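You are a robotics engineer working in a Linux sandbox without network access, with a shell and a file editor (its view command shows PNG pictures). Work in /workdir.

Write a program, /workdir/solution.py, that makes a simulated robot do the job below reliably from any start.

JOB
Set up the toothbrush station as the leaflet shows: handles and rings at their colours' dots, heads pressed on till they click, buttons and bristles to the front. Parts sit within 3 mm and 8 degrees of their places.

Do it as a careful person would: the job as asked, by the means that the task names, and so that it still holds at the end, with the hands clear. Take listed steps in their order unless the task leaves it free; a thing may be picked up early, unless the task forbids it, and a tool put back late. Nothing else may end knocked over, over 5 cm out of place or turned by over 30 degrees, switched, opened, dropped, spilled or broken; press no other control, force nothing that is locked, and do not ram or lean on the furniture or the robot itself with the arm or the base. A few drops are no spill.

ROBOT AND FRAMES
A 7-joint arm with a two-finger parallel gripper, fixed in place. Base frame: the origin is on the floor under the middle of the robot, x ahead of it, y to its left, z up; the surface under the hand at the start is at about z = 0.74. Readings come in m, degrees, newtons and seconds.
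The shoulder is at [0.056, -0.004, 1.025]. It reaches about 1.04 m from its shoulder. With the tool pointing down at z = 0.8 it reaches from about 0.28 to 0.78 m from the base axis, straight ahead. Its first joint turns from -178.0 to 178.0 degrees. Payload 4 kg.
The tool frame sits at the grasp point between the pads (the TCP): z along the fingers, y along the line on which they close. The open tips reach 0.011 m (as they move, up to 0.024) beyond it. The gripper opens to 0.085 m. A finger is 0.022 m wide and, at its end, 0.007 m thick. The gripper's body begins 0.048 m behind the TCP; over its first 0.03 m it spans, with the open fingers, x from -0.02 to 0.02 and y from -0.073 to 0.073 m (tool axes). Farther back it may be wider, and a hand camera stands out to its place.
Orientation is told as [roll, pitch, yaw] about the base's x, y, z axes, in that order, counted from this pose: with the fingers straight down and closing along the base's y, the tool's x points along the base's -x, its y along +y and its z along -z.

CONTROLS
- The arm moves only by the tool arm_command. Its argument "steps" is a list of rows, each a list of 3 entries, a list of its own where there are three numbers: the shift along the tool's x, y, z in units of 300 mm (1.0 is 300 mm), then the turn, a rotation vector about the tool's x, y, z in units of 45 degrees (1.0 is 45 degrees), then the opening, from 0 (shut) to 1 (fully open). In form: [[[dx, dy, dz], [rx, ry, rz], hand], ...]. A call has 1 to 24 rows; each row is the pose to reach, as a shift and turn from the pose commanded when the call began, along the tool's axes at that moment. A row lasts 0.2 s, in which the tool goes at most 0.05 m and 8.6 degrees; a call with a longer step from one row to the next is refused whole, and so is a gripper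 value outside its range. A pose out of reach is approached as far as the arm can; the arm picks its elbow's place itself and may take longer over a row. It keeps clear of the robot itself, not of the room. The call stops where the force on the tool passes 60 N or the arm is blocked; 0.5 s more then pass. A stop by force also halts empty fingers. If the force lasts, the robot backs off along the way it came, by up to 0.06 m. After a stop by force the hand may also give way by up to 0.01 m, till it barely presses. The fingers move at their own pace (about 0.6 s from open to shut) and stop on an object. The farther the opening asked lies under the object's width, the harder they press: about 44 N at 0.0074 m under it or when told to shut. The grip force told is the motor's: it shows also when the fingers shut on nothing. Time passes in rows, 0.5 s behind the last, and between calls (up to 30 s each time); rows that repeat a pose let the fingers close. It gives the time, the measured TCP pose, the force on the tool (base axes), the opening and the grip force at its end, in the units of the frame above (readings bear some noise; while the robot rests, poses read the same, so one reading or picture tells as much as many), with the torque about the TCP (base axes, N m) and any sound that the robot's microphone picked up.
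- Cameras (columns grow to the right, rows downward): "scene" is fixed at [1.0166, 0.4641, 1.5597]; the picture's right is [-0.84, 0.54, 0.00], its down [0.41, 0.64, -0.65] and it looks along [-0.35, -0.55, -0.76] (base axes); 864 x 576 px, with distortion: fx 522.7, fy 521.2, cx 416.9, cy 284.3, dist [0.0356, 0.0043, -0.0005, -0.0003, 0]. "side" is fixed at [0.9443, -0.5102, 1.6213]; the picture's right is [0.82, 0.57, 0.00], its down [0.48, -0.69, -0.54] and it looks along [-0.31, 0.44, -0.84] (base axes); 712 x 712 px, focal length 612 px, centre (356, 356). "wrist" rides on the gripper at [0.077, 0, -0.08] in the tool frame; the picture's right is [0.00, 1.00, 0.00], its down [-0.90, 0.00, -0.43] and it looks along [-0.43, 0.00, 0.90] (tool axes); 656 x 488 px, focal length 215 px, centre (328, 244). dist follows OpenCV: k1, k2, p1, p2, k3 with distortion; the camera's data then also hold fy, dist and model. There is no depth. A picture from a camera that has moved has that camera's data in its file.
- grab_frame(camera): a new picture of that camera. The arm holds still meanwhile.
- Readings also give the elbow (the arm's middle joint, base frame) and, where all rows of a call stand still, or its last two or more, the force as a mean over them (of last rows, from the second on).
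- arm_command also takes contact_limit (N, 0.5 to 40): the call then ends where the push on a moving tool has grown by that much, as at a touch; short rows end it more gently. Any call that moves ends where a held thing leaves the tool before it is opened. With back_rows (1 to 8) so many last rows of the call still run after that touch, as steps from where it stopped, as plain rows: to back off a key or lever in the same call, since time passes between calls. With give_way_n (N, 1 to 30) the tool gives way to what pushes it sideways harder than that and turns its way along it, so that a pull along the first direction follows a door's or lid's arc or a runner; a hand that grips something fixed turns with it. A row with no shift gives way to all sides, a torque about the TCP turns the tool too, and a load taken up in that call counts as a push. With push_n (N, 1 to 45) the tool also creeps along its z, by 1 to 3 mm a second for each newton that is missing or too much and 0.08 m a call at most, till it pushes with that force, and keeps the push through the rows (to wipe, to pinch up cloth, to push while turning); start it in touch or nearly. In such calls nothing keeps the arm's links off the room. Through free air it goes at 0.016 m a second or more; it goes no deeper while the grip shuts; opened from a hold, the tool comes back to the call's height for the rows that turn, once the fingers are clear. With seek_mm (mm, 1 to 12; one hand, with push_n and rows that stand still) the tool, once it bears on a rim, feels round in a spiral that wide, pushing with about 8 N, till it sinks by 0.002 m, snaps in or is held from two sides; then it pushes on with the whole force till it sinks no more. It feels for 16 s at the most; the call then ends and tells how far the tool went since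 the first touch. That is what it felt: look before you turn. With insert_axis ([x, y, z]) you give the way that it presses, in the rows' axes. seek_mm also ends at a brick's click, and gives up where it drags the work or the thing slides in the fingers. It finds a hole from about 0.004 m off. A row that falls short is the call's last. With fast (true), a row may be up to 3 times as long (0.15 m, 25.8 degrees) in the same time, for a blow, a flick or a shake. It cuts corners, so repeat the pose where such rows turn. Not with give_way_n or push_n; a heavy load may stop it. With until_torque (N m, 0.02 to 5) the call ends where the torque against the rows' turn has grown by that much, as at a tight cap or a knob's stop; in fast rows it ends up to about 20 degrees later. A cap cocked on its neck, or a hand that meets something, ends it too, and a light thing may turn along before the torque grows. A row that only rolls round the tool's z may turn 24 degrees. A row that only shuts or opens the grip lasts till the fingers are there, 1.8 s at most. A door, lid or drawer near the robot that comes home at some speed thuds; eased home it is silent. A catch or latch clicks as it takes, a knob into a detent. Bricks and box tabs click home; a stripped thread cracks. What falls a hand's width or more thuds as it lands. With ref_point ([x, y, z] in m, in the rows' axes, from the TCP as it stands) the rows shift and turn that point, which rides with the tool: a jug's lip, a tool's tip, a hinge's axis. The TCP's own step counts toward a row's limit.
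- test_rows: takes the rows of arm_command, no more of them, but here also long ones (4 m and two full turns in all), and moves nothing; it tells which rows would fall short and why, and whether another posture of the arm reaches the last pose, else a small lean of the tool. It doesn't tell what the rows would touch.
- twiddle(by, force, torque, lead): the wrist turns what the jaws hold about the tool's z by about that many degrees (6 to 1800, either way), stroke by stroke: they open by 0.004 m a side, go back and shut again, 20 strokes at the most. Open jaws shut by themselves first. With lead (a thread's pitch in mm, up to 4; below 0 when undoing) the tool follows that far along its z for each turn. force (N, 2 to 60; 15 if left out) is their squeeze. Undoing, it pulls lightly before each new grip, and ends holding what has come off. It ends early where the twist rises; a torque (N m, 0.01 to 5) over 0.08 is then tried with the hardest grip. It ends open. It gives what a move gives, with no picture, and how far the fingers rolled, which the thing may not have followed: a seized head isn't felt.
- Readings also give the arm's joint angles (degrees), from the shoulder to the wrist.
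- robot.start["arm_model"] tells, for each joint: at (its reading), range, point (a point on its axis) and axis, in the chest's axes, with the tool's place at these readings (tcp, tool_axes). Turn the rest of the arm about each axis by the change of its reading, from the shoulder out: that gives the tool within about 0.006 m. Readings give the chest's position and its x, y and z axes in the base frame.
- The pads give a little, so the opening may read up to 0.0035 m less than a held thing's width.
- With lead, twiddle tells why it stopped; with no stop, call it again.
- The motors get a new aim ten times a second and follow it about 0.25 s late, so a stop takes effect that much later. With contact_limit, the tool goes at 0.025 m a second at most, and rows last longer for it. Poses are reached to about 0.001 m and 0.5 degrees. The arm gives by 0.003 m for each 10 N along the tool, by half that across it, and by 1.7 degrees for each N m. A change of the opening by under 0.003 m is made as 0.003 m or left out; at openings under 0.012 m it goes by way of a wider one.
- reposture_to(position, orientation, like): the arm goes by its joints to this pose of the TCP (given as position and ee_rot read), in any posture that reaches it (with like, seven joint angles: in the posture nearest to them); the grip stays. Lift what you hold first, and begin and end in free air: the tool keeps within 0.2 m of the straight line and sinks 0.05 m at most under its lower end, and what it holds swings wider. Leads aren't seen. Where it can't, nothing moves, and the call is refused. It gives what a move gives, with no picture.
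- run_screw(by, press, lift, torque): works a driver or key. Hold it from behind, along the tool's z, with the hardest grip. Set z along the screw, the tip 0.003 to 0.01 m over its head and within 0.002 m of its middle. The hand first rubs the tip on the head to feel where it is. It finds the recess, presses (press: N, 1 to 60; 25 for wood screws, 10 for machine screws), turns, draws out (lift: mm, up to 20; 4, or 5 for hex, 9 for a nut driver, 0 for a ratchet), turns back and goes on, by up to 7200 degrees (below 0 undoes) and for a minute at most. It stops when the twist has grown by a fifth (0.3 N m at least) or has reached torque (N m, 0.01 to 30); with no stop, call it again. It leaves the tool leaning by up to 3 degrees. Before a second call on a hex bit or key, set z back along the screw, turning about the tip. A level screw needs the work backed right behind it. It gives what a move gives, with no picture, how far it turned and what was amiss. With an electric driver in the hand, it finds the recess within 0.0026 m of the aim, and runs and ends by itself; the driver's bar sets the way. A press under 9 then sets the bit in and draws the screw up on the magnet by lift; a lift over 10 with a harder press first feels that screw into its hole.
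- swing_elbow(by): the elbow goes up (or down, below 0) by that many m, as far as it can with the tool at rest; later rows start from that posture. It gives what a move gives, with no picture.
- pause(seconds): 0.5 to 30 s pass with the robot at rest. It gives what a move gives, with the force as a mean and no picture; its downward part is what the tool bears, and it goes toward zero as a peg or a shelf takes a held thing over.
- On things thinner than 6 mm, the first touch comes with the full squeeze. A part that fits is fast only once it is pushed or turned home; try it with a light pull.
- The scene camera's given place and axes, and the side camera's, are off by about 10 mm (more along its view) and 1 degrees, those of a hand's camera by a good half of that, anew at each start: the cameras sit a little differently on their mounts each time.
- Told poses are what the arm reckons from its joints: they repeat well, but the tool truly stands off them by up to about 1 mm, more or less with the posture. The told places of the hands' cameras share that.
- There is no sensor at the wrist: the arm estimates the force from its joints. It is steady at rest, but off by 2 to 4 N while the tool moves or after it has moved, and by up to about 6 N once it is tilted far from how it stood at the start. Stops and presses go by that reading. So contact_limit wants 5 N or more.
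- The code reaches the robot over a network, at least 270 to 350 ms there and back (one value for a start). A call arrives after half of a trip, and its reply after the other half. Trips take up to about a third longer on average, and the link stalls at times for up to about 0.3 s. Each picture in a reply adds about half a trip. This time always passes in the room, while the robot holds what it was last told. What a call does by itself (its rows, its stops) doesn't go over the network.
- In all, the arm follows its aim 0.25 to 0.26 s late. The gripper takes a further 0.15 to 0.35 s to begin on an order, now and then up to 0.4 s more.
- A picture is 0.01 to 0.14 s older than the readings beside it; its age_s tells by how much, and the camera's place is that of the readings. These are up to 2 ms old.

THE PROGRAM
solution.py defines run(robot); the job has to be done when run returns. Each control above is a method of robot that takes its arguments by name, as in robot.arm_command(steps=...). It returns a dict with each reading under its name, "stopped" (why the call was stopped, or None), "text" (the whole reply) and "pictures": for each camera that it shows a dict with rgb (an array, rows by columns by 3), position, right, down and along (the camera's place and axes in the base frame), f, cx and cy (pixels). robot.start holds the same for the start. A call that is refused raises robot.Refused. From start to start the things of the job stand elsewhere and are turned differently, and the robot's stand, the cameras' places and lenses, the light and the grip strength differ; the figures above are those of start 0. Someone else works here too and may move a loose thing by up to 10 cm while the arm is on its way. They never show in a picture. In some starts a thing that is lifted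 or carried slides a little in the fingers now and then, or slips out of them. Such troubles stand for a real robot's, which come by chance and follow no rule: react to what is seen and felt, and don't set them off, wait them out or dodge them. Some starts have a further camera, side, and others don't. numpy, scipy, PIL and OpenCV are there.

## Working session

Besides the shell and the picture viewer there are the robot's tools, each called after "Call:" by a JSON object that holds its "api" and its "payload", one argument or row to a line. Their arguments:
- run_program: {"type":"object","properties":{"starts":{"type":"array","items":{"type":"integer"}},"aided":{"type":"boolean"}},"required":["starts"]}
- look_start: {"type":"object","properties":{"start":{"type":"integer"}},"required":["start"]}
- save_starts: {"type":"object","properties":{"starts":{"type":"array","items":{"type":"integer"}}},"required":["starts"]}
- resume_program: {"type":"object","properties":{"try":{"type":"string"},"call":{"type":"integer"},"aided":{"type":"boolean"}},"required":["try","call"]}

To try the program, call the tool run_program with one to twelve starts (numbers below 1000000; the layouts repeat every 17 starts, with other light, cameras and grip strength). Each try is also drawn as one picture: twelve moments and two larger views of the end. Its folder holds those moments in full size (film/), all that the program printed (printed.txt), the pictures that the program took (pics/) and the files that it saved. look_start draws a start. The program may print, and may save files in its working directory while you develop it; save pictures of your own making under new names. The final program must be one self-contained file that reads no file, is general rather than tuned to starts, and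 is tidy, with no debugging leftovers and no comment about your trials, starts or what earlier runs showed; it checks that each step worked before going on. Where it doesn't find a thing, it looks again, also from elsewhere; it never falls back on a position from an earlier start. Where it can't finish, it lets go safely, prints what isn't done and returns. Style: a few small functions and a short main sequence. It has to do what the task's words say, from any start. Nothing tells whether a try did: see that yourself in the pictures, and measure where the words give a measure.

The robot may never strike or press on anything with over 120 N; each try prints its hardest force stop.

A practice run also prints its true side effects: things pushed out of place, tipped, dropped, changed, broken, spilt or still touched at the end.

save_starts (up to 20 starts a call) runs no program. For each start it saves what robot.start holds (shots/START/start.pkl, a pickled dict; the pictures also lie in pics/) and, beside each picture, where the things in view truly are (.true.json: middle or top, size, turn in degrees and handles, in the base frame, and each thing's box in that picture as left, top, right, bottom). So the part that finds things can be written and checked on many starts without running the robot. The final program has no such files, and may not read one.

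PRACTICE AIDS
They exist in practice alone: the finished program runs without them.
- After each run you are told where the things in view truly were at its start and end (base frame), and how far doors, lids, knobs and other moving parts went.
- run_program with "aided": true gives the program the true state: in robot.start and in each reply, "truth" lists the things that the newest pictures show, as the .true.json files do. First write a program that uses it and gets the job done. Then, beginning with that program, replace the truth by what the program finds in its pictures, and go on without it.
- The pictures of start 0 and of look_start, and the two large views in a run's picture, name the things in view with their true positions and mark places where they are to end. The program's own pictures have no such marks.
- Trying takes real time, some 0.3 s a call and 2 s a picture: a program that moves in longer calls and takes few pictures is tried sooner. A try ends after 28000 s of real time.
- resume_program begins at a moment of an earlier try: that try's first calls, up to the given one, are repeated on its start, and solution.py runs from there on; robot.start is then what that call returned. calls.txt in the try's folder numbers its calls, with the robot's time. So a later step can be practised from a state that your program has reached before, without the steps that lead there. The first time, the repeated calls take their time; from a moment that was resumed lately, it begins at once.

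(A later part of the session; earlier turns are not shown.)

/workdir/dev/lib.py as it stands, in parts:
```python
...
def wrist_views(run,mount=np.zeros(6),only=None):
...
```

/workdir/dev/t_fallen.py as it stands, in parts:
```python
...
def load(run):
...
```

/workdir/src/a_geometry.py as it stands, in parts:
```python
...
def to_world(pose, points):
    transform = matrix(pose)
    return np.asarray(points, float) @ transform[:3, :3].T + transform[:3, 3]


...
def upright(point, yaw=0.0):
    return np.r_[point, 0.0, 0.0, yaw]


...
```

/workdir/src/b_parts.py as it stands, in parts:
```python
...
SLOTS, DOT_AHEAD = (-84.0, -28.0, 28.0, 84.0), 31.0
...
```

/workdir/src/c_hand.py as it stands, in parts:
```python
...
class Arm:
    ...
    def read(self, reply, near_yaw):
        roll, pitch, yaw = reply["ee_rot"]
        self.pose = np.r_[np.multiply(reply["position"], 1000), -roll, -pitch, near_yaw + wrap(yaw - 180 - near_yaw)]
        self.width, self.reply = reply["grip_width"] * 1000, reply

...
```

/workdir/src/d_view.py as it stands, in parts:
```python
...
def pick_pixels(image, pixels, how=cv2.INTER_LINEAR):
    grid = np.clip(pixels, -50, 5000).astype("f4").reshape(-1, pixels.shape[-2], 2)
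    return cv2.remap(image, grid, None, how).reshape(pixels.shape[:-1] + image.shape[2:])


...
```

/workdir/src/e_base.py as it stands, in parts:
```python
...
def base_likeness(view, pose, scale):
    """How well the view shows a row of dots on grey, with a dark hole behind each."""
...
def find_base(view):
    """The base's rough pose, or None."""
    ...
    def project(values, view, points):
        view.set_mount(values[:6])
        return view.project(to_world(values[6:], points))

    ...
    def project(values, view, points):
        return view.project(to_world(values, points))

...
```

Call:
{"api": "run_program", "payload": {
  "starts": [212,213,214,215,216,217,218,219,220]
}}

```text
start 212: the program ran to its end; ended at 994 s after 591 calls; force stops 0; side effects: none; picture: runs/021_start212/film.png
truly, at the start (base frame, m): drip cup middle [0.645, -0.396, 0.766], turned 12.0 degrees; teal brush handle middle [0.56, -0.283, 0.829], turned 90.0 degrees; teal marker ring middle [0.696, 0.204, 0.752], turned -24.0 degrees; drip cup middle [0.61, -0.338, 0.766], turned 90.0 degrees; pink brush handle middle [0.56, -0.411, 0.829], turned 90.0 degrees; pink marker ring middle [0.715, 0.348, 0.752], turned 90.0 degrees; drip cup middle [0.726, -0.34, 0.766], turned -99.0 degrees; blue brush handle middle [0.56, -0.219, 0.829], turned 90.0 degrees; blue marker ring middle [0.717, 0.156, 0.752], turned 90.0 degrees; drip cup middle [0.725, -0.213, 0.766], turned 30.0 degrees; yellow brush handle middle [0.56, -0.347, 0.829], turned 90.0 degrees; yellow marker ring middle [0.701, 0.28, 0.752], turned -169.0 degrees; mint toothpaste tube middle [0.583, 0.354, 0.811], turned -11.0 degrees; sand timer middle [0.532, 0.326, 0.79], turned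 -12.0 degrees; brush head middle [0.639, 0.155, 0.784], turned 90.0 degrees; brush head middle [0.639, 0.219, 0.784], turned 90.0 degrees
truly, at the end (base frame, m): drip cup middle [0.594, -0.002, 0.764], turned 86.0 degrees; teal brush handle middle [0.593, -0.114, 0.831], turned 90.0 degrees; teal marker ring middle [0.592, -0.114, 0.889], turned -53.0 degrees; drip cup middle [0.592, 0.054, 0.764], turned 100.0 degrees; pink brush handle middle [0.594, -0.058, 0.831], turned 90.0 degrees; pink marker ring middle [0.593, -0.059, 0.889], turned 81.0 degrees; drip cup middle [0.594, -0.058, 0.764], turned -108.0 degrees; blue brush handle middle [0.593, -0.002, 0.831], turned 91.0 degrees; blue marker ring middle [0.593, -0.003, 0.889], turned 79.0 degrees; drip cup middle [0.593, -0.114, 0.764], turned 40.0 degrees; yellow brush handle middle [0.592, 0.054, 0.831], turned 92.0 degrees; yellow marker ring middle [0.592, 0.054, 0.889], turned -178.0 degrees; mint toothpaste tube middle [0.654, -0.086, 0.809], turned -91.0 degrees; sand timer middle [0.655, 0.026, 0.788], turned -42.0 degrees; brush head middle [0.595, -0.114, 0.93], turned 90.0 degrees; brush head middle [0.596, -0.058, 0.93], turned 90.0 degrees
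Setback with the cup: things are not where they were seen.
The toothbrush station is set up.

start 213: the program ran to its end; ended at 1008 s after 572 calls; force stops 0; side effects: none; picture: runs/021_start213/film.png
truly, at the start (base frame, m): drip cup middle [0.635, -0.261, 0.766], turned 90.0 degrees; teal brush handle middle [0.51, -0.133, 0.829], turned 90.0 degrees; teal marker ring middle [0.647, 0.393, 0.752], turned -163.0 degrees; drip cup middle [0.596, -0.182, 0.766], turned -87.0 degrees; pink brush handle middle [0.51, -0.261, 0.829], turned 90.0 degrees; pink marker ring middle [0.655, 0.501, 0.752], turned 90.0 degrees; drip cup middle [0.672, -0.103, 0.766], turned -115.0 degrees; blue brush handle middle [0.51, -0.069, 0.829], turned 90.0 degrees; blue marker ring middle [0.636, 0.316, 0.752], turned -102.0 degrees; drip cup middle [0.687, -0.255, 0.766], turned -93.0 degrees; yellow brush handle middle [0.51, -0.197, 0.829], turned 90.0 degrees; yellow marker ring middle [0.64, 0.44, 0.752], turned -87.0 degrees; mint toothpaste tube middle [0.509, 0.409, 0.811], turned -23.0 degrees; sand timer middle [0.495, 0.455, 0.79], turned 90.0 degrees; brush head middle [0.577, 0.309, 0.784], turned 90.0 degrees; brush head middle [0.577, 0.373, 0.784], turned 90.0 degrees
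truly, at the end (base frame, m): drip cup middle [0.543, 0.093, 0.764], turned 150.0 degrees; teal brush handle middle [0.541, 0.037, 0.831], turned 90.0 degrees; teal marker ring middle [0.542, 0.037, 0.889], turned 115.0 degrees; drip cup middle [0.543, 0.204, 0.764], turned -37.0 degrees; pink brush handle middle [0.542, 0.093, 0.831], turned 90.0 degrees; pink marker ring middle [0.542, 0.093, 0.889], turned 59.0 degrees; drip cup middle [0.542, 0.037, 0.764], turned -103.0 degrees; blue brush handle middle [0.542, 0.149, 0.831], turned 89.0 degrees; blue marker ring middle [0.541, 0.149, 0.889], turned -84.0 degrees; drip cup middle [0.542, 0.149, 0.764], turned -33.0 degrees; yellow brush handle middle [0.542, 0.205, 0.831], turned 90.0 degrees; yellow marker ring middle [0.542, 0.204, 0.889], turned -78.0 degrees; mint toothpaste tube middle [0.604, 0.065, 0.809], turned 89.0 degrees; sand timer middle [0.604, 0.176, 0.788], turned 30.0 degrees; brush head middle [0.544, 0.037, 0.93], turned 89.0 degrees; brush head middle [0.544, 0.093, 0.93], turned 89.0 degrees
Setback with the cup: things are not where they were seen.
The toothbrush station is set up.

start 214: the program ran to its end; ended at 906 s after 549 calls; force stops 0; side effects: none; picture: runs/021_start214/film.png
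truly, at the start (base frame, m): drip cup middle [0.671, -0.206, 0.766], turned 150.0 degrees; teal brush handle middle [0.56, -0.283, 0.829], turned 90.0 degrees; teal marker ring middle [0.709, 0.234, 0.752], turned 89.0 degrees; drip cup middle [0.733, -0.338, 0.766], turned -96.0 degrees; pink brush handle middle [0.56, -0.411, 0.829], turned 90.0 degrees; pink marker ring middle [0.712, 0.362, 0.752], turned 89.0 degrees; drip cup middle [0.621, -0.362, 0.766], turned 117.0 degrees; blue brush handle middle [0.56, -0.219, 0.829], turned 90.0 degrees; blue marker ring middle [0.708, 0.17, 0.752], turned 89.0 degrees; drip cup middle [0.614, -0.294, 0.766], turned -114.0 degrees; yellow brush handle middle [0.56, -0.347, 0.829], turned 90.0 degrees; yellow marker ring middle [0.71, 0.298, 0.752], turned 89.0 degrees; mint toothpaste tube middle [0.573, 0.247, 0.811], turned -65.0 degrees; sand timer middle [0.565, 0.351, 0.79], turned -78.0 degrees; brush head middle [0.63, 0.172, 0.784], turned 89.0 degrees; brush head middle [0.632, 0.236, 0.784], turned 89.0 degrees
truly, at the end (base frame, m): drip cup middle [0.593, -0.114, 0.764], turned 160.0 degrees; teal brush handle middle [0.594, -0.114, 0.831], turned 90.0 degrees; teal marker ring middle [0.594, -0.115, 0.889], turned 59.0 degrees; drip cup middle [0.594, 0.053, 0.764], turned -27.0 degrees; pink brush handle middle [0.591, -0.058, 0.831], turned 89.0 degrees; pink marker ring middle [0.591, -0.058, 0.889], turned 51.0 degrees; drip cup middle [0.592, -0.058, 0.764], turned 48.0 degrees; blue brush handle middle [0.592, -0.002, 0.831], turned 90.0 degrees; blue marker ring middle [0.591, -0.002, 0.889], turned 78.0 degrees; drip cup middle [0.593, -0.003, 0.764], turned 176.0 degrees; yellow brush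 handle middle [0.594, 0.053, 0.831], turned 91.0 degrees; yellow marker ring middle [0.594, 0.053, 0.889], turned 81.0 degrees; mint toothpaste tube middle [0.654, -0.086, 0.809], turned 89.0 degrees; sand timer middle [0.655, 0.027, 0.788], turned -108.0 degrees; brush head middle [0.596, -0.114, 0.93], turned 89.0 degrees; brush head middle [0.594, -0.058, 0.93], turned 90.0 degrees
The toothbrush station is set up.

start 215: the program ran to its end; ended at 884 s after 549 calls; force stops 0; side effects: none; picture: runs/021_start215/film.png
truly, at the start (base frame, m): drip cup middle [0.596, -0.259, 0.766], turned -95.0 degrees; teal brush handle middle [0.547, -0.322, 0.829], turned 90.0 degrees; teal marker ring middle [0.657, 0.179, 0.752], turned 165.0 degrees; drip cup middle [0.671, -0.387, 0.766], turned 90.0 degrees; pink brush handle middle [0.546, -0.45, 0.829], turned 90.0 degrees; pink marker ring middle [0.661, 0.289, 0.752], turned 89.0 degrees; drip cup middle [0.604, -0.422, 0.766], turned 6.0 degrees; blue brush handle middle [0.547, -0.258, 0.829], turned 90.0 degrees; blue marker ring middle [0.659, 0.097, 0.752], turned 89.0 degrees; drip cup middle [0.619, -0.369, 0.766], turned 170.0 degrees; yellow brush handle middle [0.546, -0.386, 0.829], turned 90.0 degrees; yellow marker ring middle [0.661, 0.225, 0.752], turned 89.0 degrees; mint toothpaste tube middle [0.521, 0.167, 0.811], turned 84.0 degrees; sand timer middle [0.524, 0.22, 0.79], turned 139.0 degrees; brush head middle [0.582, 0.097, 0.784], turned 89.0 degrees; brush head middle [0.582, 0.161, 0.784], turned 89.0 degrees
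truly, at the end (base frame, m): drip cup middle [0.543, -0.053, 0.764], turned -136.0 degrees; teal brush handle middle [0.542, -0.164, 0.831], turned 91.0 degrees; teal marker ring middle [0.543, -0.164, 0.889], turned 64.0 degrees; drip cup middle [0.543, -0.108, 0.764], turned 80.0 degrees; pink brush handle middle [0.543, -0.107, 0.831], turned 91.0 degrees; pink marker ring middle [0.543, -0.107, 0.889], turned 50.0 degrees; drip cup middle [0.544, 0.003, 0.764], turned 57.0 degrees; blue brush handle middle [0.542, -0.053, 0.831], turned 91.0 degrees; blue marker ring middle [0.543, -0.053, 0.889], turned 67.0 degrees; drip cup middle [0.543, -0.164, 0.764], turned 120.0 degrees; yellow brush handle middle [0.544, 0.003, 0.831], turned 91.0 degrees; yellow marker ring middle [0.544, 0.003, 0.889], turned 71.0 degrees; mint toothpaste tube middle [0.603, -0.135, 0.809], turned -90.0 degrees; sand timer middle [0.604, -0.023, 0.788], turned 89.0 degrees; brush head middle [0.545, -0.164, 0.93], turned 89.0 degrees; brush head middle [0.545, -0.107, 0.93], turned 89.0 degrees
The toothbrush station is set up.

start 216: the program ran to its end; ended at 843 s after 523 calls; force stops 0; side effects: none; picture: runs/021_start216/film.png
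truly, at the start (base frame, m): drip cup middle [0.233, -0.65, 0.766], turned 30.0 degrees; teal brush handle middle [0.267, -0.525, 0.829], turned 45.0 degrees; teal marker ring middle [0.727, -0.27, 0.752], turned 45.0 degrees; drip cup middle [0.318, -0.701, 0.766], turned -133.0 degrees; pink brush handle middle [0.176, -0.616, 0.829], turned 45.0 degrees; pink marker ring middle [0.817, -0.179, 0.752], turned 45.0 degrees; drip cup middle [0.384, -0.628, 0.766], turned 147.0 degrees; blue brush handle middle [0.312, -0.48, 0.829], turned 45.0 degrees; blue marker ring middle [0.661, -0.309, 0.752], turned -104.0 degrees; drip cup middle [0.432, -0.599, 0.766], turned -49.0 degrees; yellow brush handle middle [0.222, -0.571, 0.829], turned 45.0 degrees; yellow marker ring middle [0.755, -0.229, 0.752], turned 149.0 degrees; mint toothpaste tube middle [0.638, -0.14, 0.811], turned -50.0 degrees; sand timer middle [0.722, -0.112, 0.79], turned -152.0 degrees; brush head middle [0.627, -0.26, 0.784], turned 45.0 degrees; brush head middle [0.672, -0.215, 0.784], turned 45.0 degrees
truly, at the end (base frame, m): drip cup middle [0.409, -0.429, 0.764], turned 50.0 degrees; teal brush handle middle [0.409, -0.428, 0.831], turned 45.0 degrees; teal marker ring middle [0.409, -0.428, 0.889], turned 16.0 degrees; drip cup middle [0.527, -0.31, 0.764], turned -64.0 degrees; pink brush handle middle [0.449, -0.39, 0.831], turned 45.0 degrees; pink marker ring middle [0.449, -0.39, 0.889], turned 17.0 degrees; drip cup middle [0.449, -0.39, 0.764], turned 168.0 degrees; blue brush handle middle [0.489, -0.35, 0.831], turned 46.0 degrees; blue marker ring middle [0.489, -0.349, 0.889], turned -109.0 degrees; drip cup middle [0.489, -0.35, 0.764], turned 2.0 degrees; yellow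 brush handle middle [0.527, -0.31, 0.831], turned 46.0 degrees; yellow marker ring middle [0.527, -0.309, 0.889], turned 119.0 degrees; mint toothpaste tube middle [0.473, -0.453, 0.809], turned -135.0 degrees; sand timer middle [0.553, -0.373, 0.788], turned 168.0 degrees; brush head middle [0.411, -0.43, 0.93], turned 45.0 degrees; brush head middle [0.45, -0.392, 0.93], turned 45.0 degrees
The toothbrush station is set up.

start 217: the program ran to its end; ended at 75 s after 36 calls; force stops 0; side effects: none; picture: runs/021_start217/film.png
truly, at the start (base frame, m): drip cup middle [0.688, -0.443, 0.766], turned -95.0 degrees; teal brush handle middle [0.529, -0.325, 0.829], turned 88.0 degrees; teal marker ring middle [0.662, 0.182, 0.752], turned 90.0 degrees; drip cup middle [0.577, -0.334, 0.766], turned 84.0 degrees; pink brush handle middle [0.524, -0.453, 0.829], turned 88.0 degrees; pink marker ring middle [0.645, 0.307, 0.752], turned 102.0 degrees; drip cup middle [0.586, -0.393, 0.766], turned -40.0 degrees; blue brush handle middle [0.531, -0.261, 0.829], turned 88.0 degrees; blue marker ring middle [0.647, 0.136, 0.752], turned -123.0 degrees; drip cup middle [0.685, -0.289, 0.766], turned -19.0 degrees; yellow brush handle middle [0.526, -0.389, 0.829], turned 88.0 degrees; yellow marker ring middle [0.662, 0.246, 0.752], turned 90.0 degrees; mint toothpaste tube middle [0.502, 0.165, 0.811], turned 90.0 degrees; sand timer middle [0.506, 0.107, 0.79], turned 88.0 degrees; brush head middle [0.584, 0.118, 0.784], turned 90.0 degrees; brush head middle [0.584, 0.182, 0.784], turned 90.0 degrees
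truly, at the end (base frame, m): drip cup middle [0.688, -0.443, 0.766], turned -95.0 degrees; teal brush handle middle [0.529, -0.325, 0.829], turned 88.0 degrees; teal marker ring middle [0.662, 0.182, 0.752], turned 90.0 degrees; drip cup middle [0.577, -0.334, 0.766], turned 84.0 degrees; pink brush handle middle [0.524, -0.453, 0.829], turned 88.0 degrees; pink marker ring middle [0.645, 0.307, 0.752], turned 102.0 degrees; drip cup middle [0.586, -0.393, 0.766], turned -40.0 degrees; blue brush handle middle [0.531, -0.261, 0.829], turned 88.0 degrees; blue marker ring middle [0.647, 0.136, 0.752], turned -123.0 degrees; drip cup middle [0.685, -0.289, 0.766], turned -19.0 degrees; yellow brush handle middle [0.526, -0.389, 0.829], turned 88.0 degrees; yellow marker ring middle [0.662, 0.246, 0.752], turned 90.0 degrees; mint toothpaste tube middle [0.502, 0.165, 0.811], turned 90.0 degrees; sand timer middle [0.506, 0.107, 0.79], turned 88.0 degrees; brush head middle [0.584, 0.118, 0.784], turned 90.0 degrees; brush head middle [0.584, 0.182, 0.784], turned 90.0 degrees
Stopping, as the arm does not get there. Not in place: all parts.

start 218: the program ran to its end; ended at 957 s after 559 calls; force stops 0; side effects: none; picture: runs/021_start218/film.png
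truly, at the start (base frame, m): drip cup middle [0.622, -0.306, 0.766], turned -1.0 degrees; teal brush handle middle [0.56, -0.233, 0.829], turned 90.0 degrees; teal marker ring middle [0.705, 0.273, 0.752], turned 90.0 degrees; drip cup middle [0.731, -0.355, 0.766], turned 9.0 degrees; pink brush handle middle [0.56, -0.361, 0.829], turned 90.0 degrees; pink marker ring middle [0.721, 0.413, 0.752], turned 162.0 degrees; drip cup middle [0.622, -0.167, 0.766], turned 93.0 degrees; blue brush handle middle [0.56, -0.169, 0.829], turned 90.0 degrees; blue marker ring middle [0.705, 0.209, 0.752], turned 90.0 degrees; drip cup middle [0.727, -0.195, 0.766], turned -12.0 degrees; yellow brush handle middle [0.56, -0.297, 0.829], turned 90.0 degrees; yellow marker ring middle [0.705, 0.337, 0.752], turned 90.0 degrees; mint toothpaste tube middle [0.562, 0.292, 0.811], turned 120.0 degrees; sand timer middle [0.545, 0.355, 0.79], turned 90.0 degrees; brush head middle [0.627, 0.209, 0.784], turned 90.0 degrees; brush head middle [0.627, 0.273, 0.784], turned 90.0 degrees
truly, at the end (base frame, m): drip cup middle [0.592, 0.048, 0.764], turned 8.0 degrees; teal brush handle middle [0.592, -0.064, 0.831], turned 89.0 degrees; teal marker ring middle [0.592, -0.064, 0.889], turned 60.0 degrees; drip cup middle [0.593, 0.104, 0.764], turned 87.0 degrees; pink brush handle middle [0.591, -0.008, 0.831], turned 90.0 degrees; pink marker ring middle [0.591, -0.009, 0.889], turned 134.0 degrees; drip cup middle [0.593, -0.064, 0.764], turned 122.0 degrees; blue brush handle middle [0.591, 0.048, 0.831], turned 94.0 degrees; blue marker ring middle [0.591, 0.047, 0.889], turned 81.0 degrees; drip cup middle [0.592, -0.008, 0.764], turned -39.0 degrees; yellow brush handle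 middle [0.592, 0.104, 0.831], turned 90.0 degrees; yellow marker ring middle [0.593, 0.104, 0.889], turned 70.0 degrees; mint toothpaste tube middle [0.655, -0.035, 0.809], turned -90.0 degrees; sand timer middle [0.655, 0.076, 0.788], turned 54.0 degrees; brush head middle [0.595, -0.064, 0.93], turned 90.0 degrees; brush head middle [0.594, -0.008, 0.93], turned 90.0 degrees
The toothbrush station is set up.

start 219: the program ran to its end; ended at 906 s after 553 calls; force stops 0; side effects: none; picture: runs/021_start219/film.png
truly, at the start (base frame, m): drip cup middle [0.729, -0.448, 0.766], turned 28.0 degrees; teal brush handle middle [0.585, -0.32, 0.829], turned 81.0 degrees; teal marker ring middle [0.718, 0.174, 0.752], turned 92.0 degrees; drip cup middle [0.704, -0.359, 0.766], turned 24.0 degrees; pink brush handle middle [0.564, -0.446, 0.829], turned 81.0 degrees; pink marker ring middle [0.713, 0.302, 0.752], turned 92.0 degrees; drip cup middle [0.632, -0.361, 0.766], turned -88.0 degrees; blue brush handle middle [0.595, -0.257, 0.829], turned 81.0 degrees; blue marker ring middle [0.703, 0.13, 0.752], turned -159.0 degrees; drip cup middle [0.719, -0.277, 0.766], turned 81.0 degrees; yellow brush handle middle [0.575, -0.383, 0.829], turned 81.0 degrees; yellow marker ring middle [0.716, 0.238, 0.752], turned 92.0 degrees; mint toothpaste tube middle [0.588, 0.107, 0.811], turned 27.0 degrees; sand timer middle [0.576, 0.22, 0.79], turned 160.0 degrees; brush head middle [0.643, 0.108, 0.784], turned 92.0 degrees; brush head middle [0.64, 0.171, 0.784], turned 92.0 degrees
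truly, at the end (base frame, m): drip cup middle [0.592, -0.052, 0.764], turned 8.0 degrees; teal brush handle middle [0.593, -0.163, 0.831], turned 91.0 degrees; teal marker ring middle [0.593, -0.163, 0.889], turned 70.0 degrees; drip cup middle [0.592, -0.108, 0.764], turned 14.0 degrees; pink brush handle middle [0.591, -0.108, 0.831], turned 90.0 degrees; pink marker ring middle [0.591, -0.107, 0.889], turned 62.0 degrees; drip cup middle [0.592, 0.004, 0.764], turned -38.0 degrees; blue brush handle middle [0.591, -0.052, 0.831], turned 91.0 degrees; blue marker ring middle [0.592, -0.052, 0.889], turned -151.0 degrees; drip cup middle [0.594, -0.164, 0.764], turned 80.0 degrees; yellow brush handle middle [0.591, 0.004, 0.831], turned 91.0 degrees; yellow marker ring middle [0.591, 0.003, 0.889], turned 72.0 degrees; mint toothpaste tube middle [0.654, -0.135, 0.809], turned -91.0 degrees; sand timer middle [0.654, -0.024, 0.788], turned 140.0 degrees; brush head middle [0.596, -0.163, 0.93], turned 90.0 degrees; brush head middle [0.594, -0.108, 0.93], turned 90.0 degrees
The toothbrush station is set up.

start 220: the program ran to its end; ended at 896 s after 563 calls; force stops 0; side effects: none; picture: runs/021_start220/film.png
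truly, at the start (base frame, m): drip cup middle [0.685, -0.361, 0.766], turned 90.0 degrees; teal brush handle middle [0.56, -0.233, 0.829], turned 90.0 degrees; teal marker ring middle [0.71, 0.26, 0.752], turned 90.0 degrees; drip cup middle [0.627, -0.366, 0.766], turned 78.0 degrees; pink brush handle middle [0.56, -0.361, 0.829], turned 90.0 degrees; pink marker ring middle [0.711, 0.388, 0.752], turned 90.0 degrees; drip cup middle [0.625, -0.156, 0.766], turned -18.0 degrees; blue brush handle middle [0.56, -0.169, 0.829], turned 90.0 degrees; blue marker ring middle [0.71, 0.196, 0.752], turned 90.0 degrees; drip cup middle [0.732, -0.303, 0.766], turned 24.0 degrees; yellow brush handle middle [0.56, -0.297, 0.829], turned 90.0 degrees; yellow marker ring middle [0.717, 0.311, 0.752], turned 23.0 degrees; mint toothpaste tube middle [0.529, 0.322, 0.811], turned 173.0 degrees; sand timer middle [0.583, 0.354, 0.79], turned 9.0 degrees; brush head middle [0.632, 0.196, 0.784], turned 90.0 degrees; brush head middle [0.632, 0.26, 0.784], turned 90.0 degrees
truly, at the end (base frame, m): drip cup middle [0.594, 0.048, 0.764], turned 160.0 degrees; teal brush handle middle [0.591, -0.063, 0.831], turned 91.0 degrees; teal marker ring middle [0.592, -0.063, 0.889], turned 60.0 degrees; drip cup middle [0.592, -0.008, 0.764], turned 169.0 degrees; pink brush handle middle [0.591, -0.008, 0.831], turned 90.0 degrees; pink marker ring middle [0.591, -0.008, 0.889], turned 60.0 degrees; drip cup middle [0.592, -0.064, 0.764], turned -12.0 degrees; blue brush handle middle [0.593, 0.048, 0.831], turned 91.0 degrees; blue marker ring middle [0.593, 0.048, 0.889], turned 81.0 degrees; drip cup middle [0.594, 0.104, 0.764], turned 84.0 degrees; yellow brush handle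 middle [0.593, 0.104, 0.831], turned 90.0 degrees; yellow marker ring middle [0.592, 0.104, 0.889], turned 64.0 degrees; mint toothpaste tube middle [0.654, -0.036, 0.809], turned 90.0 degrees; sand timer middle [0.655, 0.076, 0.788], turned -21.0 degrees; brush head middle [0.594, -0.063, 0.93], turned 90.0 degrees; brush head middle [0.594, -0.008, 0.93], turned 90.0 degrees
The toothbrush station is set up.
```

```bash
cd /workdir; cat runs/021_start217/log.txt; python3 - <<'E'
import pickle,numpy as np
np.set_printoptions(suppress=True,linewidth=200,precision=3)
L=pickle.load(open('runs/021_start217/log.pkl','rb'))
for i,(n,kw,r) in enumerate(L):
    if n=='grab_frame': print(i,n); continue
    print(i,n,len(kw.get('steps',[])),r.get('position'),r.get('ee_rot'),r.get('joint angles'),r.get('stopped'))
print(L[-4][2]['text'])
E
```

```text
c8 p2 TROUBLE base not seen
c13 p3 TROUBLE base not seen
c16 p4 TROUBLE base not seen
c19 p5 TROUBLE base not seen
c27 p7 TROUBLE base not seen
0 start 0 [0.3812, -0.3284, 0.9988] [0.0, 0.0, -0.1] [-44.0, 22.7, 2.6, 86.7, -1.1, 70.6, -133.3] None
1 arm_command 7 [0.3812, -0.3278, 1.1899] [0.0, 0.0, -0.1] [-42.7, 21.6, 5.6, 53.0, -2.1, 105.4, -132.7] None
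2 arm_command 2 [0.3812, -0.3278, 1.1896] [0.0, 0.0, -0.1] [-42.7, 21.7, 5.6, 53.0, -2.1, 105.5, -132.7] None
3 reposture_to 0 [0.5438, -0.0984, 1.1684] [0.0, 0.1, 179.7] [-8.1, 26.4, 7.3, 49.5, -3.4, 104.1, 13.6] None
4 arm_command 2 [0.5644, -0.0976, 1.1675] [0.0, -0.2, -179.7] [-8.0, 30.3, 7.3, 43.3, -3.8, 106.7, 13.5] None
5 grab_frame
6 arm_command 24 [0.3779, -0.0023, 1.1678] [-0.1, -0.3, -13.7] [-18.4, 1.0, -18.3, 83.2, 0.5, 95.5, 166.5] None
7 arm_command 7 [0.3773, -0.0012, 0.9577] [0.0, 0.2, -13.8] [-16.7, 8.7, -18.2, 115.4, 3.1, 56.5, 163.1] None
8 grab_frame
9 arm_command 8 [0.3771, -0.0017, 1.19] [0.1, 0.1, -13.8] [-16.9, 1.7, -16.9, 78.5, 0.4, 100.0, 166.3] None
10 arm_command 2 [0.3772, -0.0017, 1.19] [0.1, 0.2, -13.8] [-16.9, 1.7, -16.9, 78.4, 0.4, 100.1, 166.3] None
11 reposture_to 0 [0.5223, -0.0693, 1.1676] [0.0, 0.0, -179.3] [-8.6, 22.3, 0.1, 56.1, 0.0, 101.6, 9.4] None
12 arm_command 2 [0.5432, -0.0685, 1.1683] [0.0, -0.1, -179.3] [-8.1, 25.8, 0.2, 50.6, -0.1, 103.7, 9.0] None
13 grab_frame
14 arm_command 2 [0.543, -0.0686, 1.1895] [0.0, 0.0, -179.3] [-8.0, 26.8, 0.4, 44.9, -0.1, 108.3, 9.0] None
15 reposture_to 0 [0.5397, 0.0002, 1.1696] [0.0, -0.1, -179.8] [-0.5, 24.5, -0.7, 52.4, 0.3, 103.2, 0.1] None
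16 grab_frame
17 arm_command 2 [0.5397, 0.0002, 1.1901] [-0.1, -0.1, -179.9] [-0.5, 25.4, -0.6, 47.0, 0.2, 107.6, 0.2] None
18 reposture_to 0 [0.3818, -0.3819, 1.1702] [-0.2, -0.1, 134.9] [-46.8, 27.8, 7.3, 47.0, -3.7, 105.5, 7.2] None
19 grab_frame
20 arm_command 2 [0.3824, -0.3815, 1.1894] [-0.1, -0.1, 135.0] [-46.9, 28.9, 7.5, 41.5, -3.9, 109.9, 7.1] None
21 reposture_to 0 [0.3812, 0.3823, 1.17] [0.2, -0.2, -134.9] [53.7, 27.8, 8.3, 47.0, -3.8, 105.6, -2.3] None
22 grab_frame
23 arm_command 2 [0.3816, 0.3815, 1.1902] [0.2, -0.2, -135.0] [53.2, 29.0, 8.2, 41.2, -4.0, 110.2, -2.4] None
24 reposture_to 0 [0.4368, -0.4002, 1.1676] [0.3, 0.0, -6.9] [-37.1, 39.3, 36.3, 29.7, -24.7, 115.0, -131.1] None
25 arm_command 2 [0.4296, -0.4068, 1.1681] [-0.4, -0.1, -7.4] [-37.3, 38.7, 36.7, 30.9, -24.0, 113.9, -130.3] None
26 grab_frame
27 arm_command 24 [0.4692, -0.3083, 1.1682] [-0.3, -0.1, -58.0] [-10.0, 41.5, 82.2, 45.2, -47.4, 117.5, -175.3] None
28 arm_command 2 [0.4686, -0.3086, 1.1706] [-0.3, -0.1, -58.0] [-10.4, 41.3, 82.0, 44.6, -47.4, 117.9, -175.5] None
29 arm_command 2 [0.4679, -0.3077, 1.1737] [-0.2, -0.6, -58.0] [-9.9, 40.9, 82.2, 45.0, -47.2, 117.6, -175.4] None
30 arm_command 2 [0.4673, -0.3085, 1.1754] [-0.2, -0.6, -58.0] [-10.3, 40.8, 82.1, 44.4, -47.3, 117.9, -175.5] None
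31 pause 0 [0.4673, -0.3084, 1.1754] [-0.2, -0.6, -58.0] [-10.3, 40.8, 82.1, 44.4, -47.3, 117.9, -175.5] None
32 arm_command 2 [0.4673, -0.3084, 1.1754] [-0.2, -0.6, -58.0] [-10.3, 40.8, 82.1, 44.4, -47.3, 117.9, -175.5] None
33 arm_command 2 [0.4662, -0.3079, 1.1787] [0.0, -1.1, -57.5] [-9.9, 40.3, 82.3, 44.8, -47.0, 117.6, -174.9] None
34 arm_command 2 [0.4665, -0.3077, 1.1794] [-0.1, -1.0, -57.5] [-10.0, 40.3, 82.2, 44.5, -47.1, 117.8, -175.1] None
35 arm_command 2 [0.465, -0.3078, 1.1806] [0.0, -1.1, -57.5] [-10.0, 40.2, 82.2, 44.6, -47.0, 117.8, -174.9] None
time: 72.3
position: [0.4673, -0.3084, 1.1754]
ee_rot: [-0.2, -0.6, -58.0]
force: [0.3, 1.6, -1.2]
mean force: [0.21, 1.49, -1.12]
ft_torque: [-0.2, 0.13, 0.01]
grip_width: 0.0851
grip_force: 0.0
joint angles: [-10.3, 40.8, 82.1, 44.4, -47.3, 117.9, -175.5]
elbow: [0.3329, -0.0612, 1.339]
joints allow a turn about the tool's z of: [0.0, -360.0]
chest position: [-0.0003, -0.0, 1.0249]
chest axes: [[1.0, 0.0, 0.0], [0.0, 1.0, 0.0], [0.0, 0.0, 1.0]]
```

```bash
cd /workdir; python3 dev/rep.py 021; grep -h ' base ' runs/021_*/log.txt | cut -c1-220
```

```text
== 021_start212 18 checks; press 20:965.8s 20:965.1s 20:964.8s 20:965.9s
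   p25 take cup [1.3 -1.9 0.0 0.0 0.0 0.0] 0.15
   c83 p25 TROUBLE cup things are not where they were seen
   cup pushes 0,0:20.5 0,0:-0.2
   c579 p103 tube held [-2.5, -0.1, 0.2] [0.1, 1.0, 0.0] 0.85
== 021_start213 18 checks; press 20:964.6s 20:964.7s 20:966.7s 20:966.9s
   p25 take cup [-1.1 0.9 0.0 0.0 0.0 0.0] 0.20
   c87 p25 TROUBLE cup things are not where they were seen
   c191 p47 cup held [2.0, 0.2, 0.1] [-0.3, 2.1, 0.1] 0.8
   p97 take timer [0.7 0.6 0.0 0.0 0.0 0.0] 0.67
   c560 p103 tube held [-2.0, -0.2, -0.6] [-0.1, 1.0, -0.0] 0.89
== 021_start214 18 checks; press 20:965.7s 20:965.0s 20:965.1s 20:966.7s
   c537 p91 tube held [-2.7, 4.1, -0.0] [1.8, 1.0, 0.0] 0.69
== 021_start215 18 checks; press 20:965.1s 20:965.5s 20:965.6s 20:965.1s
   c475 p83 head held [-2.0, 0.6, -3.4] [0.8, 4.2, 0.0] 0.72
   c537 p91 tube held [3.8, -2.5, -0.4] [-1.4, -1.7, 0.0] 0.86
== 021_start216 18 checks; press 20:965.8s 20:954.3s 20:964.1s 20:966.3s
   c511 p91 tube held [-3.3, 1.3, -0.6] [0.4, 1.8, 0.0] 0.91
== 021_start217 0 checks; press 
   c8 p2 TROUBLE base not seen
   c13 p3 TROUBLE base not seen
   c16 p4 TROUBLE base not seen
   c19 p5 TROUBLE base not seen
   c27 p7 TROUBLE base not seen
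== 021_start218 18 checks; press 20:966.1s 20:964.4s 20:966.1s 20:967.4s
   c212 p43 pink handle held [-0.1, -1.0, -0.1] [-0.1, -0.5, 3.9] 0.87
   p85 take timer [-0.3 -0.1 0.0 0.0 0.0 0.0] 0.66
   c548 p91 tube held [0.1, 3.3, -1.4] [1.2, 0.5, -0.0] 0.85
== 021_start219 18 checks; press 20:966.3s 20:965.8s 20:965.0s 20:965.4s
   c273 p51 yellow handle held [0.5, 0.8, 0.0] [0.7, -0.2, 3.0] 0.82
== 021_start220 18 checks; press 20:966.0s 20:964.8s 20:964.7s 20:965.9s
   c184 p39 teal handle held [-3.4, -0.5, -7.1] [-0.6, 3.5, 5.0] 0.66
   c196 p41 teal handle held [-1.4, -1.2, -6.0] [-0.7, -0.8, 2.0] 0.89
   teal handle pushes 0,0:7.2 0,0:7.3 0,0:0.9
   c445 p77 head held [-0.5, -3.8, -1.2] [-3.8, -0.3, 0.0] 0.76
   c551 p93 tube held [0.5, -3.6, -1.4] [-1.3, -0.0, 0.0] 0.88
c27 p9 base [593.3 -29.7 767.4 0.0 0.0 -0.0] [-1.6 -1.4 0.9 0.3 0.1 0.0] 0.98 ['teal', 'pink', 'blue', 'yellow'] [484.7 -57.0 744.8 -0.0 -29.6 -0.9] 0.93
c26 p9 base [542.8 119.6 767.6 0.0 0.0 0.2] [-1.1 -6.1 -0.2 -0.4 0.2 0.6] 0.99 ['teal', 'pink', 'blue', 'yellow'] [442.5 95.6 745.0 0.0 -29.6 0.0] 0.92
c26 p9 base [592.0 -29.8 767.1 0.0 0.0 -0.2] [1.1 0.2 -1.5 -1.1 0.9 0.3] 0.99 ['teal', 'pink', 'blue', 'yellow'] [478.1 -6.3 744.5 0.0 -29.6 -0.5] 0.95
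c25 p9 base [543.6 -79.8 767.7 0.0 0.0 0.3] [7.5 -1.2 -2.0 0.2 0.0 0.6] 0.97 ['teal', 'pink', 'blue', 'yellow'] [478.3 -210.5 745.1 0.0 -29.6 1.1] 0.81
c25 p9 base [469.3 -369.8 768.1 0.0 0.0 -44.7] [7.6 4.3 2.9 -1.2 0.3 0.2] 0.98 ['teal', 'pink', 'blue', 'yellow'] [392.9 -300.0 745.5 0.0 -29.6 -44.6] 0.93
c8 p2 TROUBLE base not seen
c13 p3 TROUBLE base not seen
c16 p4 TROUBLE base not seen
c19 p5 TROUBLE base not seen
c27 p7 TROUBLE base not seen
c27 p9 base [592.6 19.7 768.0 0.0 0.0 0.0] [-9.3 1.1 -1.4 -0.1 -0.2 -0.3] 0.98 ['teal', 'pink', 'blue', 'yellow'] [486.4 23.1 745.4 0.0 -29.6 -2.1] 0.96
c25 p9 base [592.9 -80.3 768.3 0.0 0.0 -0.1] [-5.3 -1.0 -5.3 -0.1 -0.2 0.6] 0.99 ['teal', 'pink', 'blue', 'yellow'] [494.4 -80.7 745.7 0.0 -29.6 -0.1] 0.93
c25 p9 base [593.1 20.2 767.5 0.0 0.0 0.0] [1.5 -0.4 7.3 0.1 0.0 0.1] 0.96 ['teal', 'pink', 'blue', 'yellow'] [494.7 19.6 744.9 0.0 -29.6 -0.1] 0.93
```

```bash
cd /workdir; ls runs/021_start217/pics; cat dev/pic.py; cat dev/lib.py
```

```text
000_scene.json
000_scene.png
000_side.json
000_side.png
000_wrist.json
000_wrist.png
006_wrist.json
006_wrist.png
010_wrist.json
010_wrist.png
017_wrist.json
017_wrist.png
020_wrist.json
020_wrist.png
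024_wrist.json
024_wrist.png
029_wrist.json
029_wrist.png
034_wrist.json
034_wrist.png
import sys,glob,cv2,numpy as np
# pic.py cols crop scale run:idx ...   (idx = p number in log.txt)
cols,crop,sc=int(sys.argv[1]),sys.argv[2],float(sys.argv[3]); ims=[]
for a in sys.argv[4:]:
    r,ids=a.split(':'); fs=[f for f in sorted(glob.glob(f'/workdir/runs/{r}/pics/*.png'),key=lambda f:int(f.split('/')[-1].split('_')[0])) if '/000_' not in f]
    for i in ids.split(','):
        im=cv2.imread(fs[int(i)-1] if int(i)>0 else fs[int(i)])
        if crop!='-':
            c=list(map(int,crop.split(','))); im=im[c[1]:c[3],c[0]:c[2]]
        else: im=cv2.resize(im,(656,488))
        im=cv2.resize(im,None,fx=sc,fy=sc,interpolation=cv2.INTER_CUBIC if sc>1 else cv2.INTER_AREA)
        cv2.putText(im,r[-7:]+' p'+i,(3,14),0,0.45,(0,0,255),1); ims.append(im)
while len(ims)%cols: ims.append(ims[0]*0)
cv2.imwrite('/workdir/v/a.png',np.vstack([np.hstack(ims[i:i+cols]) for i in range(0,len(ims),cols)]))
import glob,sys,os,pickle,json
exec(compile(''.join(open(f).read() for f in sorted(glob.glob('/workdir/src/[a-z]_*.py'))),'SRC','exec'))
def truth(s):
    seen={}
    for f in glob.glob(f'/workdir/shots/{s%17}/pics/*.true.json'):
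        for t in json.load(open(f))['things']: seen[(t['name'],tuple(t['centre']))]=t
    return list(seen.values())
def calls(run):
    log=pickle.load(open(f'{run}/log.pkl','rb'))
    pics={c:sorted(glob.glob(f'{run}/pics/*_{c}.png'),key=lambda f:int(f.split('/')[-1].split('_')[0])) for c in ('scene','side','wrist')}
    n={c:0 for c in pics}
    for name,kw,rep in log:
        for c,p in (rep.get('pictures') or {}).items():
            if n[c]<len(pics[c]): p['file']=pics[c][n[c]]
            n[c]+=1
    return log
def rgb(p):
    p=dict(p); p['rgb']=cv2.imread(p['file'])[:,:,::-1].copy(); return p
def wrist_views(run,mount=np.zeros(6),only=None):
    out=[];last=None
    for name,kw,rep in calls(run):
        if 'position' in rep: last=rep
        if name=='grab_frame' and 'wrist' in rep['pictures']:
            if only is not None and len(out) not in only: out.append(None); continue
            r,p,y=last['ee_rot']; hand=np.r_[np.multiply(last['position'],1000),-r,-p,wrap(y-180)]
            out.append(View(rgb(rep['pictures']['wrist']),hand,last['grip_width']*1000,mount))
    return out
np.set_printoptions(suppress=True,linewidth=200)
def calibrated(run,n=8,only=None):
    views=wrist_views(run,only=only)
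    base=find_base(views[0])
    base,share=fit_base(views[:n],base,(0,1,2,3,4,5,6,7,8,11),(12,12,8,5,3,2,1.5,1.5)); mount=views[0].mount
    for v in views:
        if v: v.set_mount(mount)
    return views,mount,base,share
KIND={'drip cup':'cup','brush handle':'handle','marker ring':'ring','brush head':'head','sand timer':'timer','toothpaste tube':'tube'}
def true_parts(s):
    out=[]
    for t in truth(s):
        k=[v for n,v in KIND.items() if n in t['name']][0]; c=t['name'].split()[0]
        p=upright([t['centre'][0]*1000,t['centre'][1]*1000,t['foot_top_z'][0]*1000],t['yaw']-90)
        if k=='head': p[:3]=to_world(p,[-2,0,0])
        out.append(Part(k,c if c in COLOURS else '',p))
    return out
def draw(view,kind,pose,half=60,scale=4):
    rows=part_outline(kind,to_local(pose,view.eye)); px=view.project(to_world(pose,rows[:,:3]))
    c=((px.min(0)+px.max(0))/2).round().astype(int)
    im=cv2.copyMakeBorder((np.clip(view.image,0,1)*255).astype('u1')[:,:,::-1],400,400,400,400,0)
    im=cv2.resize(im[c[1]-half+400:c[1]+half+400,c[0]-half+400:c[0]+half+400],None,fx=scale,fy=scale,interpolation=cv2.INTER_CUBIC)
    vis=view.read('open',px)>0.9
    for p,v in zip(px,vis): cv2.circle(im,tuple((((p-c+half+0.5)*scale-0.5)*16).round().astype(int).tolist()),20,(0,0,255) if v else (255,255,0),-1,cv2.LINE_AA,4)
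    return im
def sheet(ims,cols,out):
    while len(ims)%cols: ims.append(ims[0]*0)
    cv2.imwrite(out,np.vstack([np.hstack(ims[i:i+cols]) for i in range(0,len(ims),cols)]))
def mount_of(run):
    import re
    l=[x for x in open(run+'/log.txt') if ' base [' in x][0]
    a=re.findall(r'\[([-0-9. ]+)\]',l)
    return np.array(a[1].split(),float),np.array(a[0].split(),float)
```

```bash
cd /workdir; python3 - <<'E'
import cv2,numpy as np,glob
fs=['000_scene','000_side','006_wrist','010_wrist','017_wrist','020_wrist']
ims=[cv2.resize(cv2.imread(f'runs/021_start217/pics/{f}.png'),(656,488)) for f in fs]
cv2.imwrite('v/a.png',np.vstack([np.hstack(ims[:3]),np.hstack(ims[3:])]))
E
```

```text
(no output)
```

View /workdir/v/a.png

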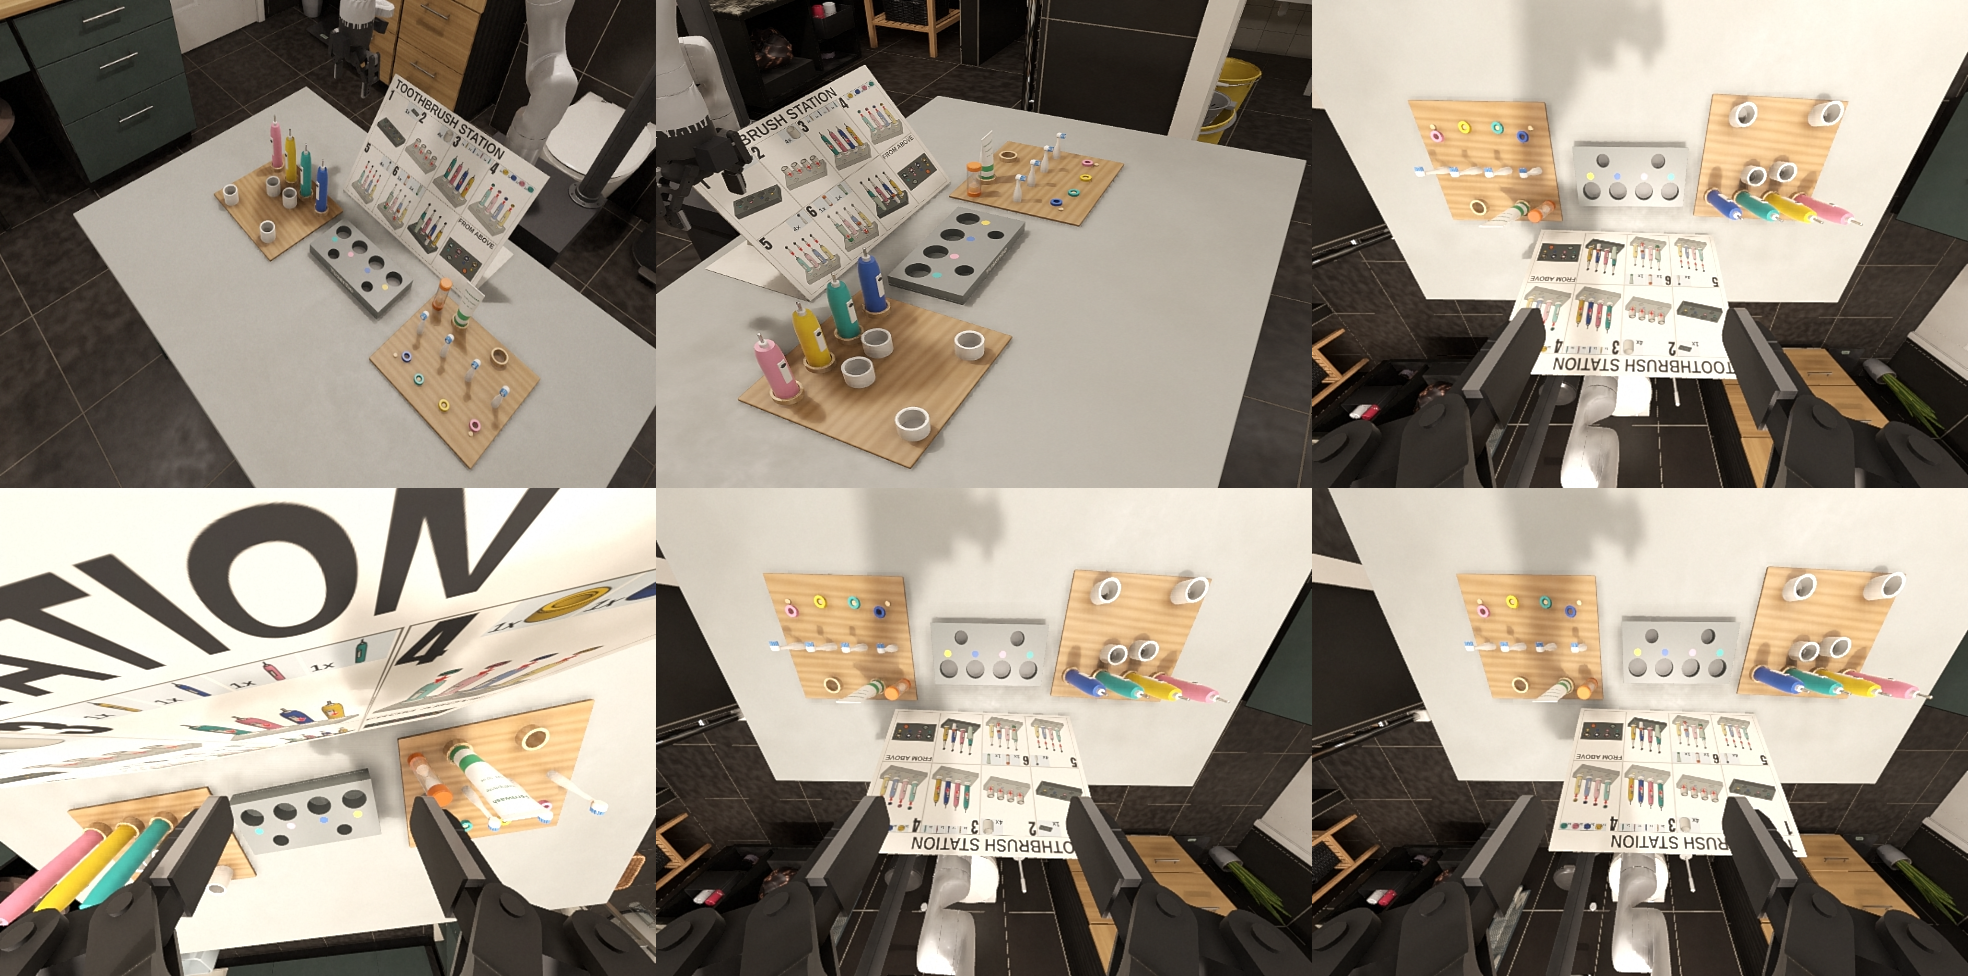

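```bash
cd /workdir; cat > dev/t_exp.py <<'E'
exec(open('/workdir/dev/lib.py').read())
run='runs/021_start217'
views=wrist_views(run)
base=upright([543,-80,768],0)
for v in views[:4]:
    print(find_base(v), base_likeness(v,base,1))
    spots=to_world(base,[(DOT_AHEAD,y,0) for y in SLOTS]+[(50,0,0),(0,28,0),(150,0,-28)])
    px=v.project(spots)
    print(px.round(0).tolist())
    hsv=cv2.cvtColor(v.image,cv2.COLOR_RGB2HSV)
    print(pick_pixels(hsv,px).round(2).tolist())
im=cv2.imread(run+'/pics/006_wrist.png')[130:220,250:390]
cv2.imwrite('v/a.png',cv2.resize(im,None,fx=8,fy=8,interpolation=cv2.INTER_NEAREST))
E
python3 dev/t_exp.py
```

```text
[397.61021666  -6.74893061 768.           0.           0.         166.23921489] 0.028934795
[[359.0, 176.0], [333.0, 176.0], [307.0, 176.0], [281.0, 176.0], [320.0, 167.0], [307.0, 191.0], [319.0, 113.0]]
[[190.8800048828125, 0.28999999165534973, 0.800000011920929], [223.4499969482422, 0.10000000149011612, 0.8100000023841858], [223.74000549316406, 0.3100000023841858, 0.7799999713897705], [66.0199966430664, 0.27000001072883606, 0.75], [196.27000427246094, 0.009999999776482582, 0.6700000166893005], [342.5, 0.009999999776482582, 0.5699999928474426], [222.33999633789062, 0.009999999776482582, 0.7300000190734863]]
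None 0.0
[[264.0, 337.0], [295.0, 331.0], [327.0, 325.0], [359.0, 319.0], [314.0, 336.0], [322.0, 311.0], [327.0, 359.0]]
[[269.70001220703125, 0.009999999776482582, 0.6299999952316284], [243.11000061035156, 0.009999999776482582, 0.6399999856948853], [158.3000030517578, 0.0, 0.5799999833106995], [101.2300033569336, 0.009999999776482582, 0.49000000953674316], [264.1700134277344, 0.009999999776482582, 0.6100000143051147], [56.02000045776367, 0.029999999329447746, 0.33000001311302185], [210.08999633789062, 0.009999999776482582, 0.7099999785423279]]
None 0.031847995
[[373.0, 166.0], [347.0, 166.0], [320.0, 166.0], [294.0, 165.0], [334.0, 156.0], [320.0, 181.0], [334.0, 101.0]]
[[183.52999877929688, 0.3499999940395355, 0.7900000214576721], [261.0400085449219, 0.10000000149011612, 0.8299999833106995], [223.50999450683594, 0.3700000047683716, 0.8199999928474426], [65.62999725341797, 0.3199999928474426, 0.800000011920929], [203.6300048828125, 0.009999999776482582, 0.6700000166893005], [324.07000732421875, 0.009999999776482582, 0.5899999737739563], [208.58999633789062, 0.019999999552965164, 0.7400000095367432]]
None 0.0
[[406.0, 164.0], [379.0, 164.0], [353.0, 164.0], [326.0, 164.0], [367.0, 154.0], [352.0, 179.0], [369.0, 99.0]]
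[[182.8699951171875, 0.3799999952316284, 0.7699999809265137], [248.52000427246094, 0.10000000149011612, 0.8199999928474426], [223.86000061035156, 0.36000001430511475, 0.8299999833106995], [67.2300033569336, 0.3100000023841858, 0.7799999713897705], [213.2899932861328, 0.009999999776482582, 0.6600000262260437], [298.70001220703125, 0.019999999552965164, 0.6100000143051147], [215.22000122070312, 0.019999999552965164, 0.7300000190734863]]
```

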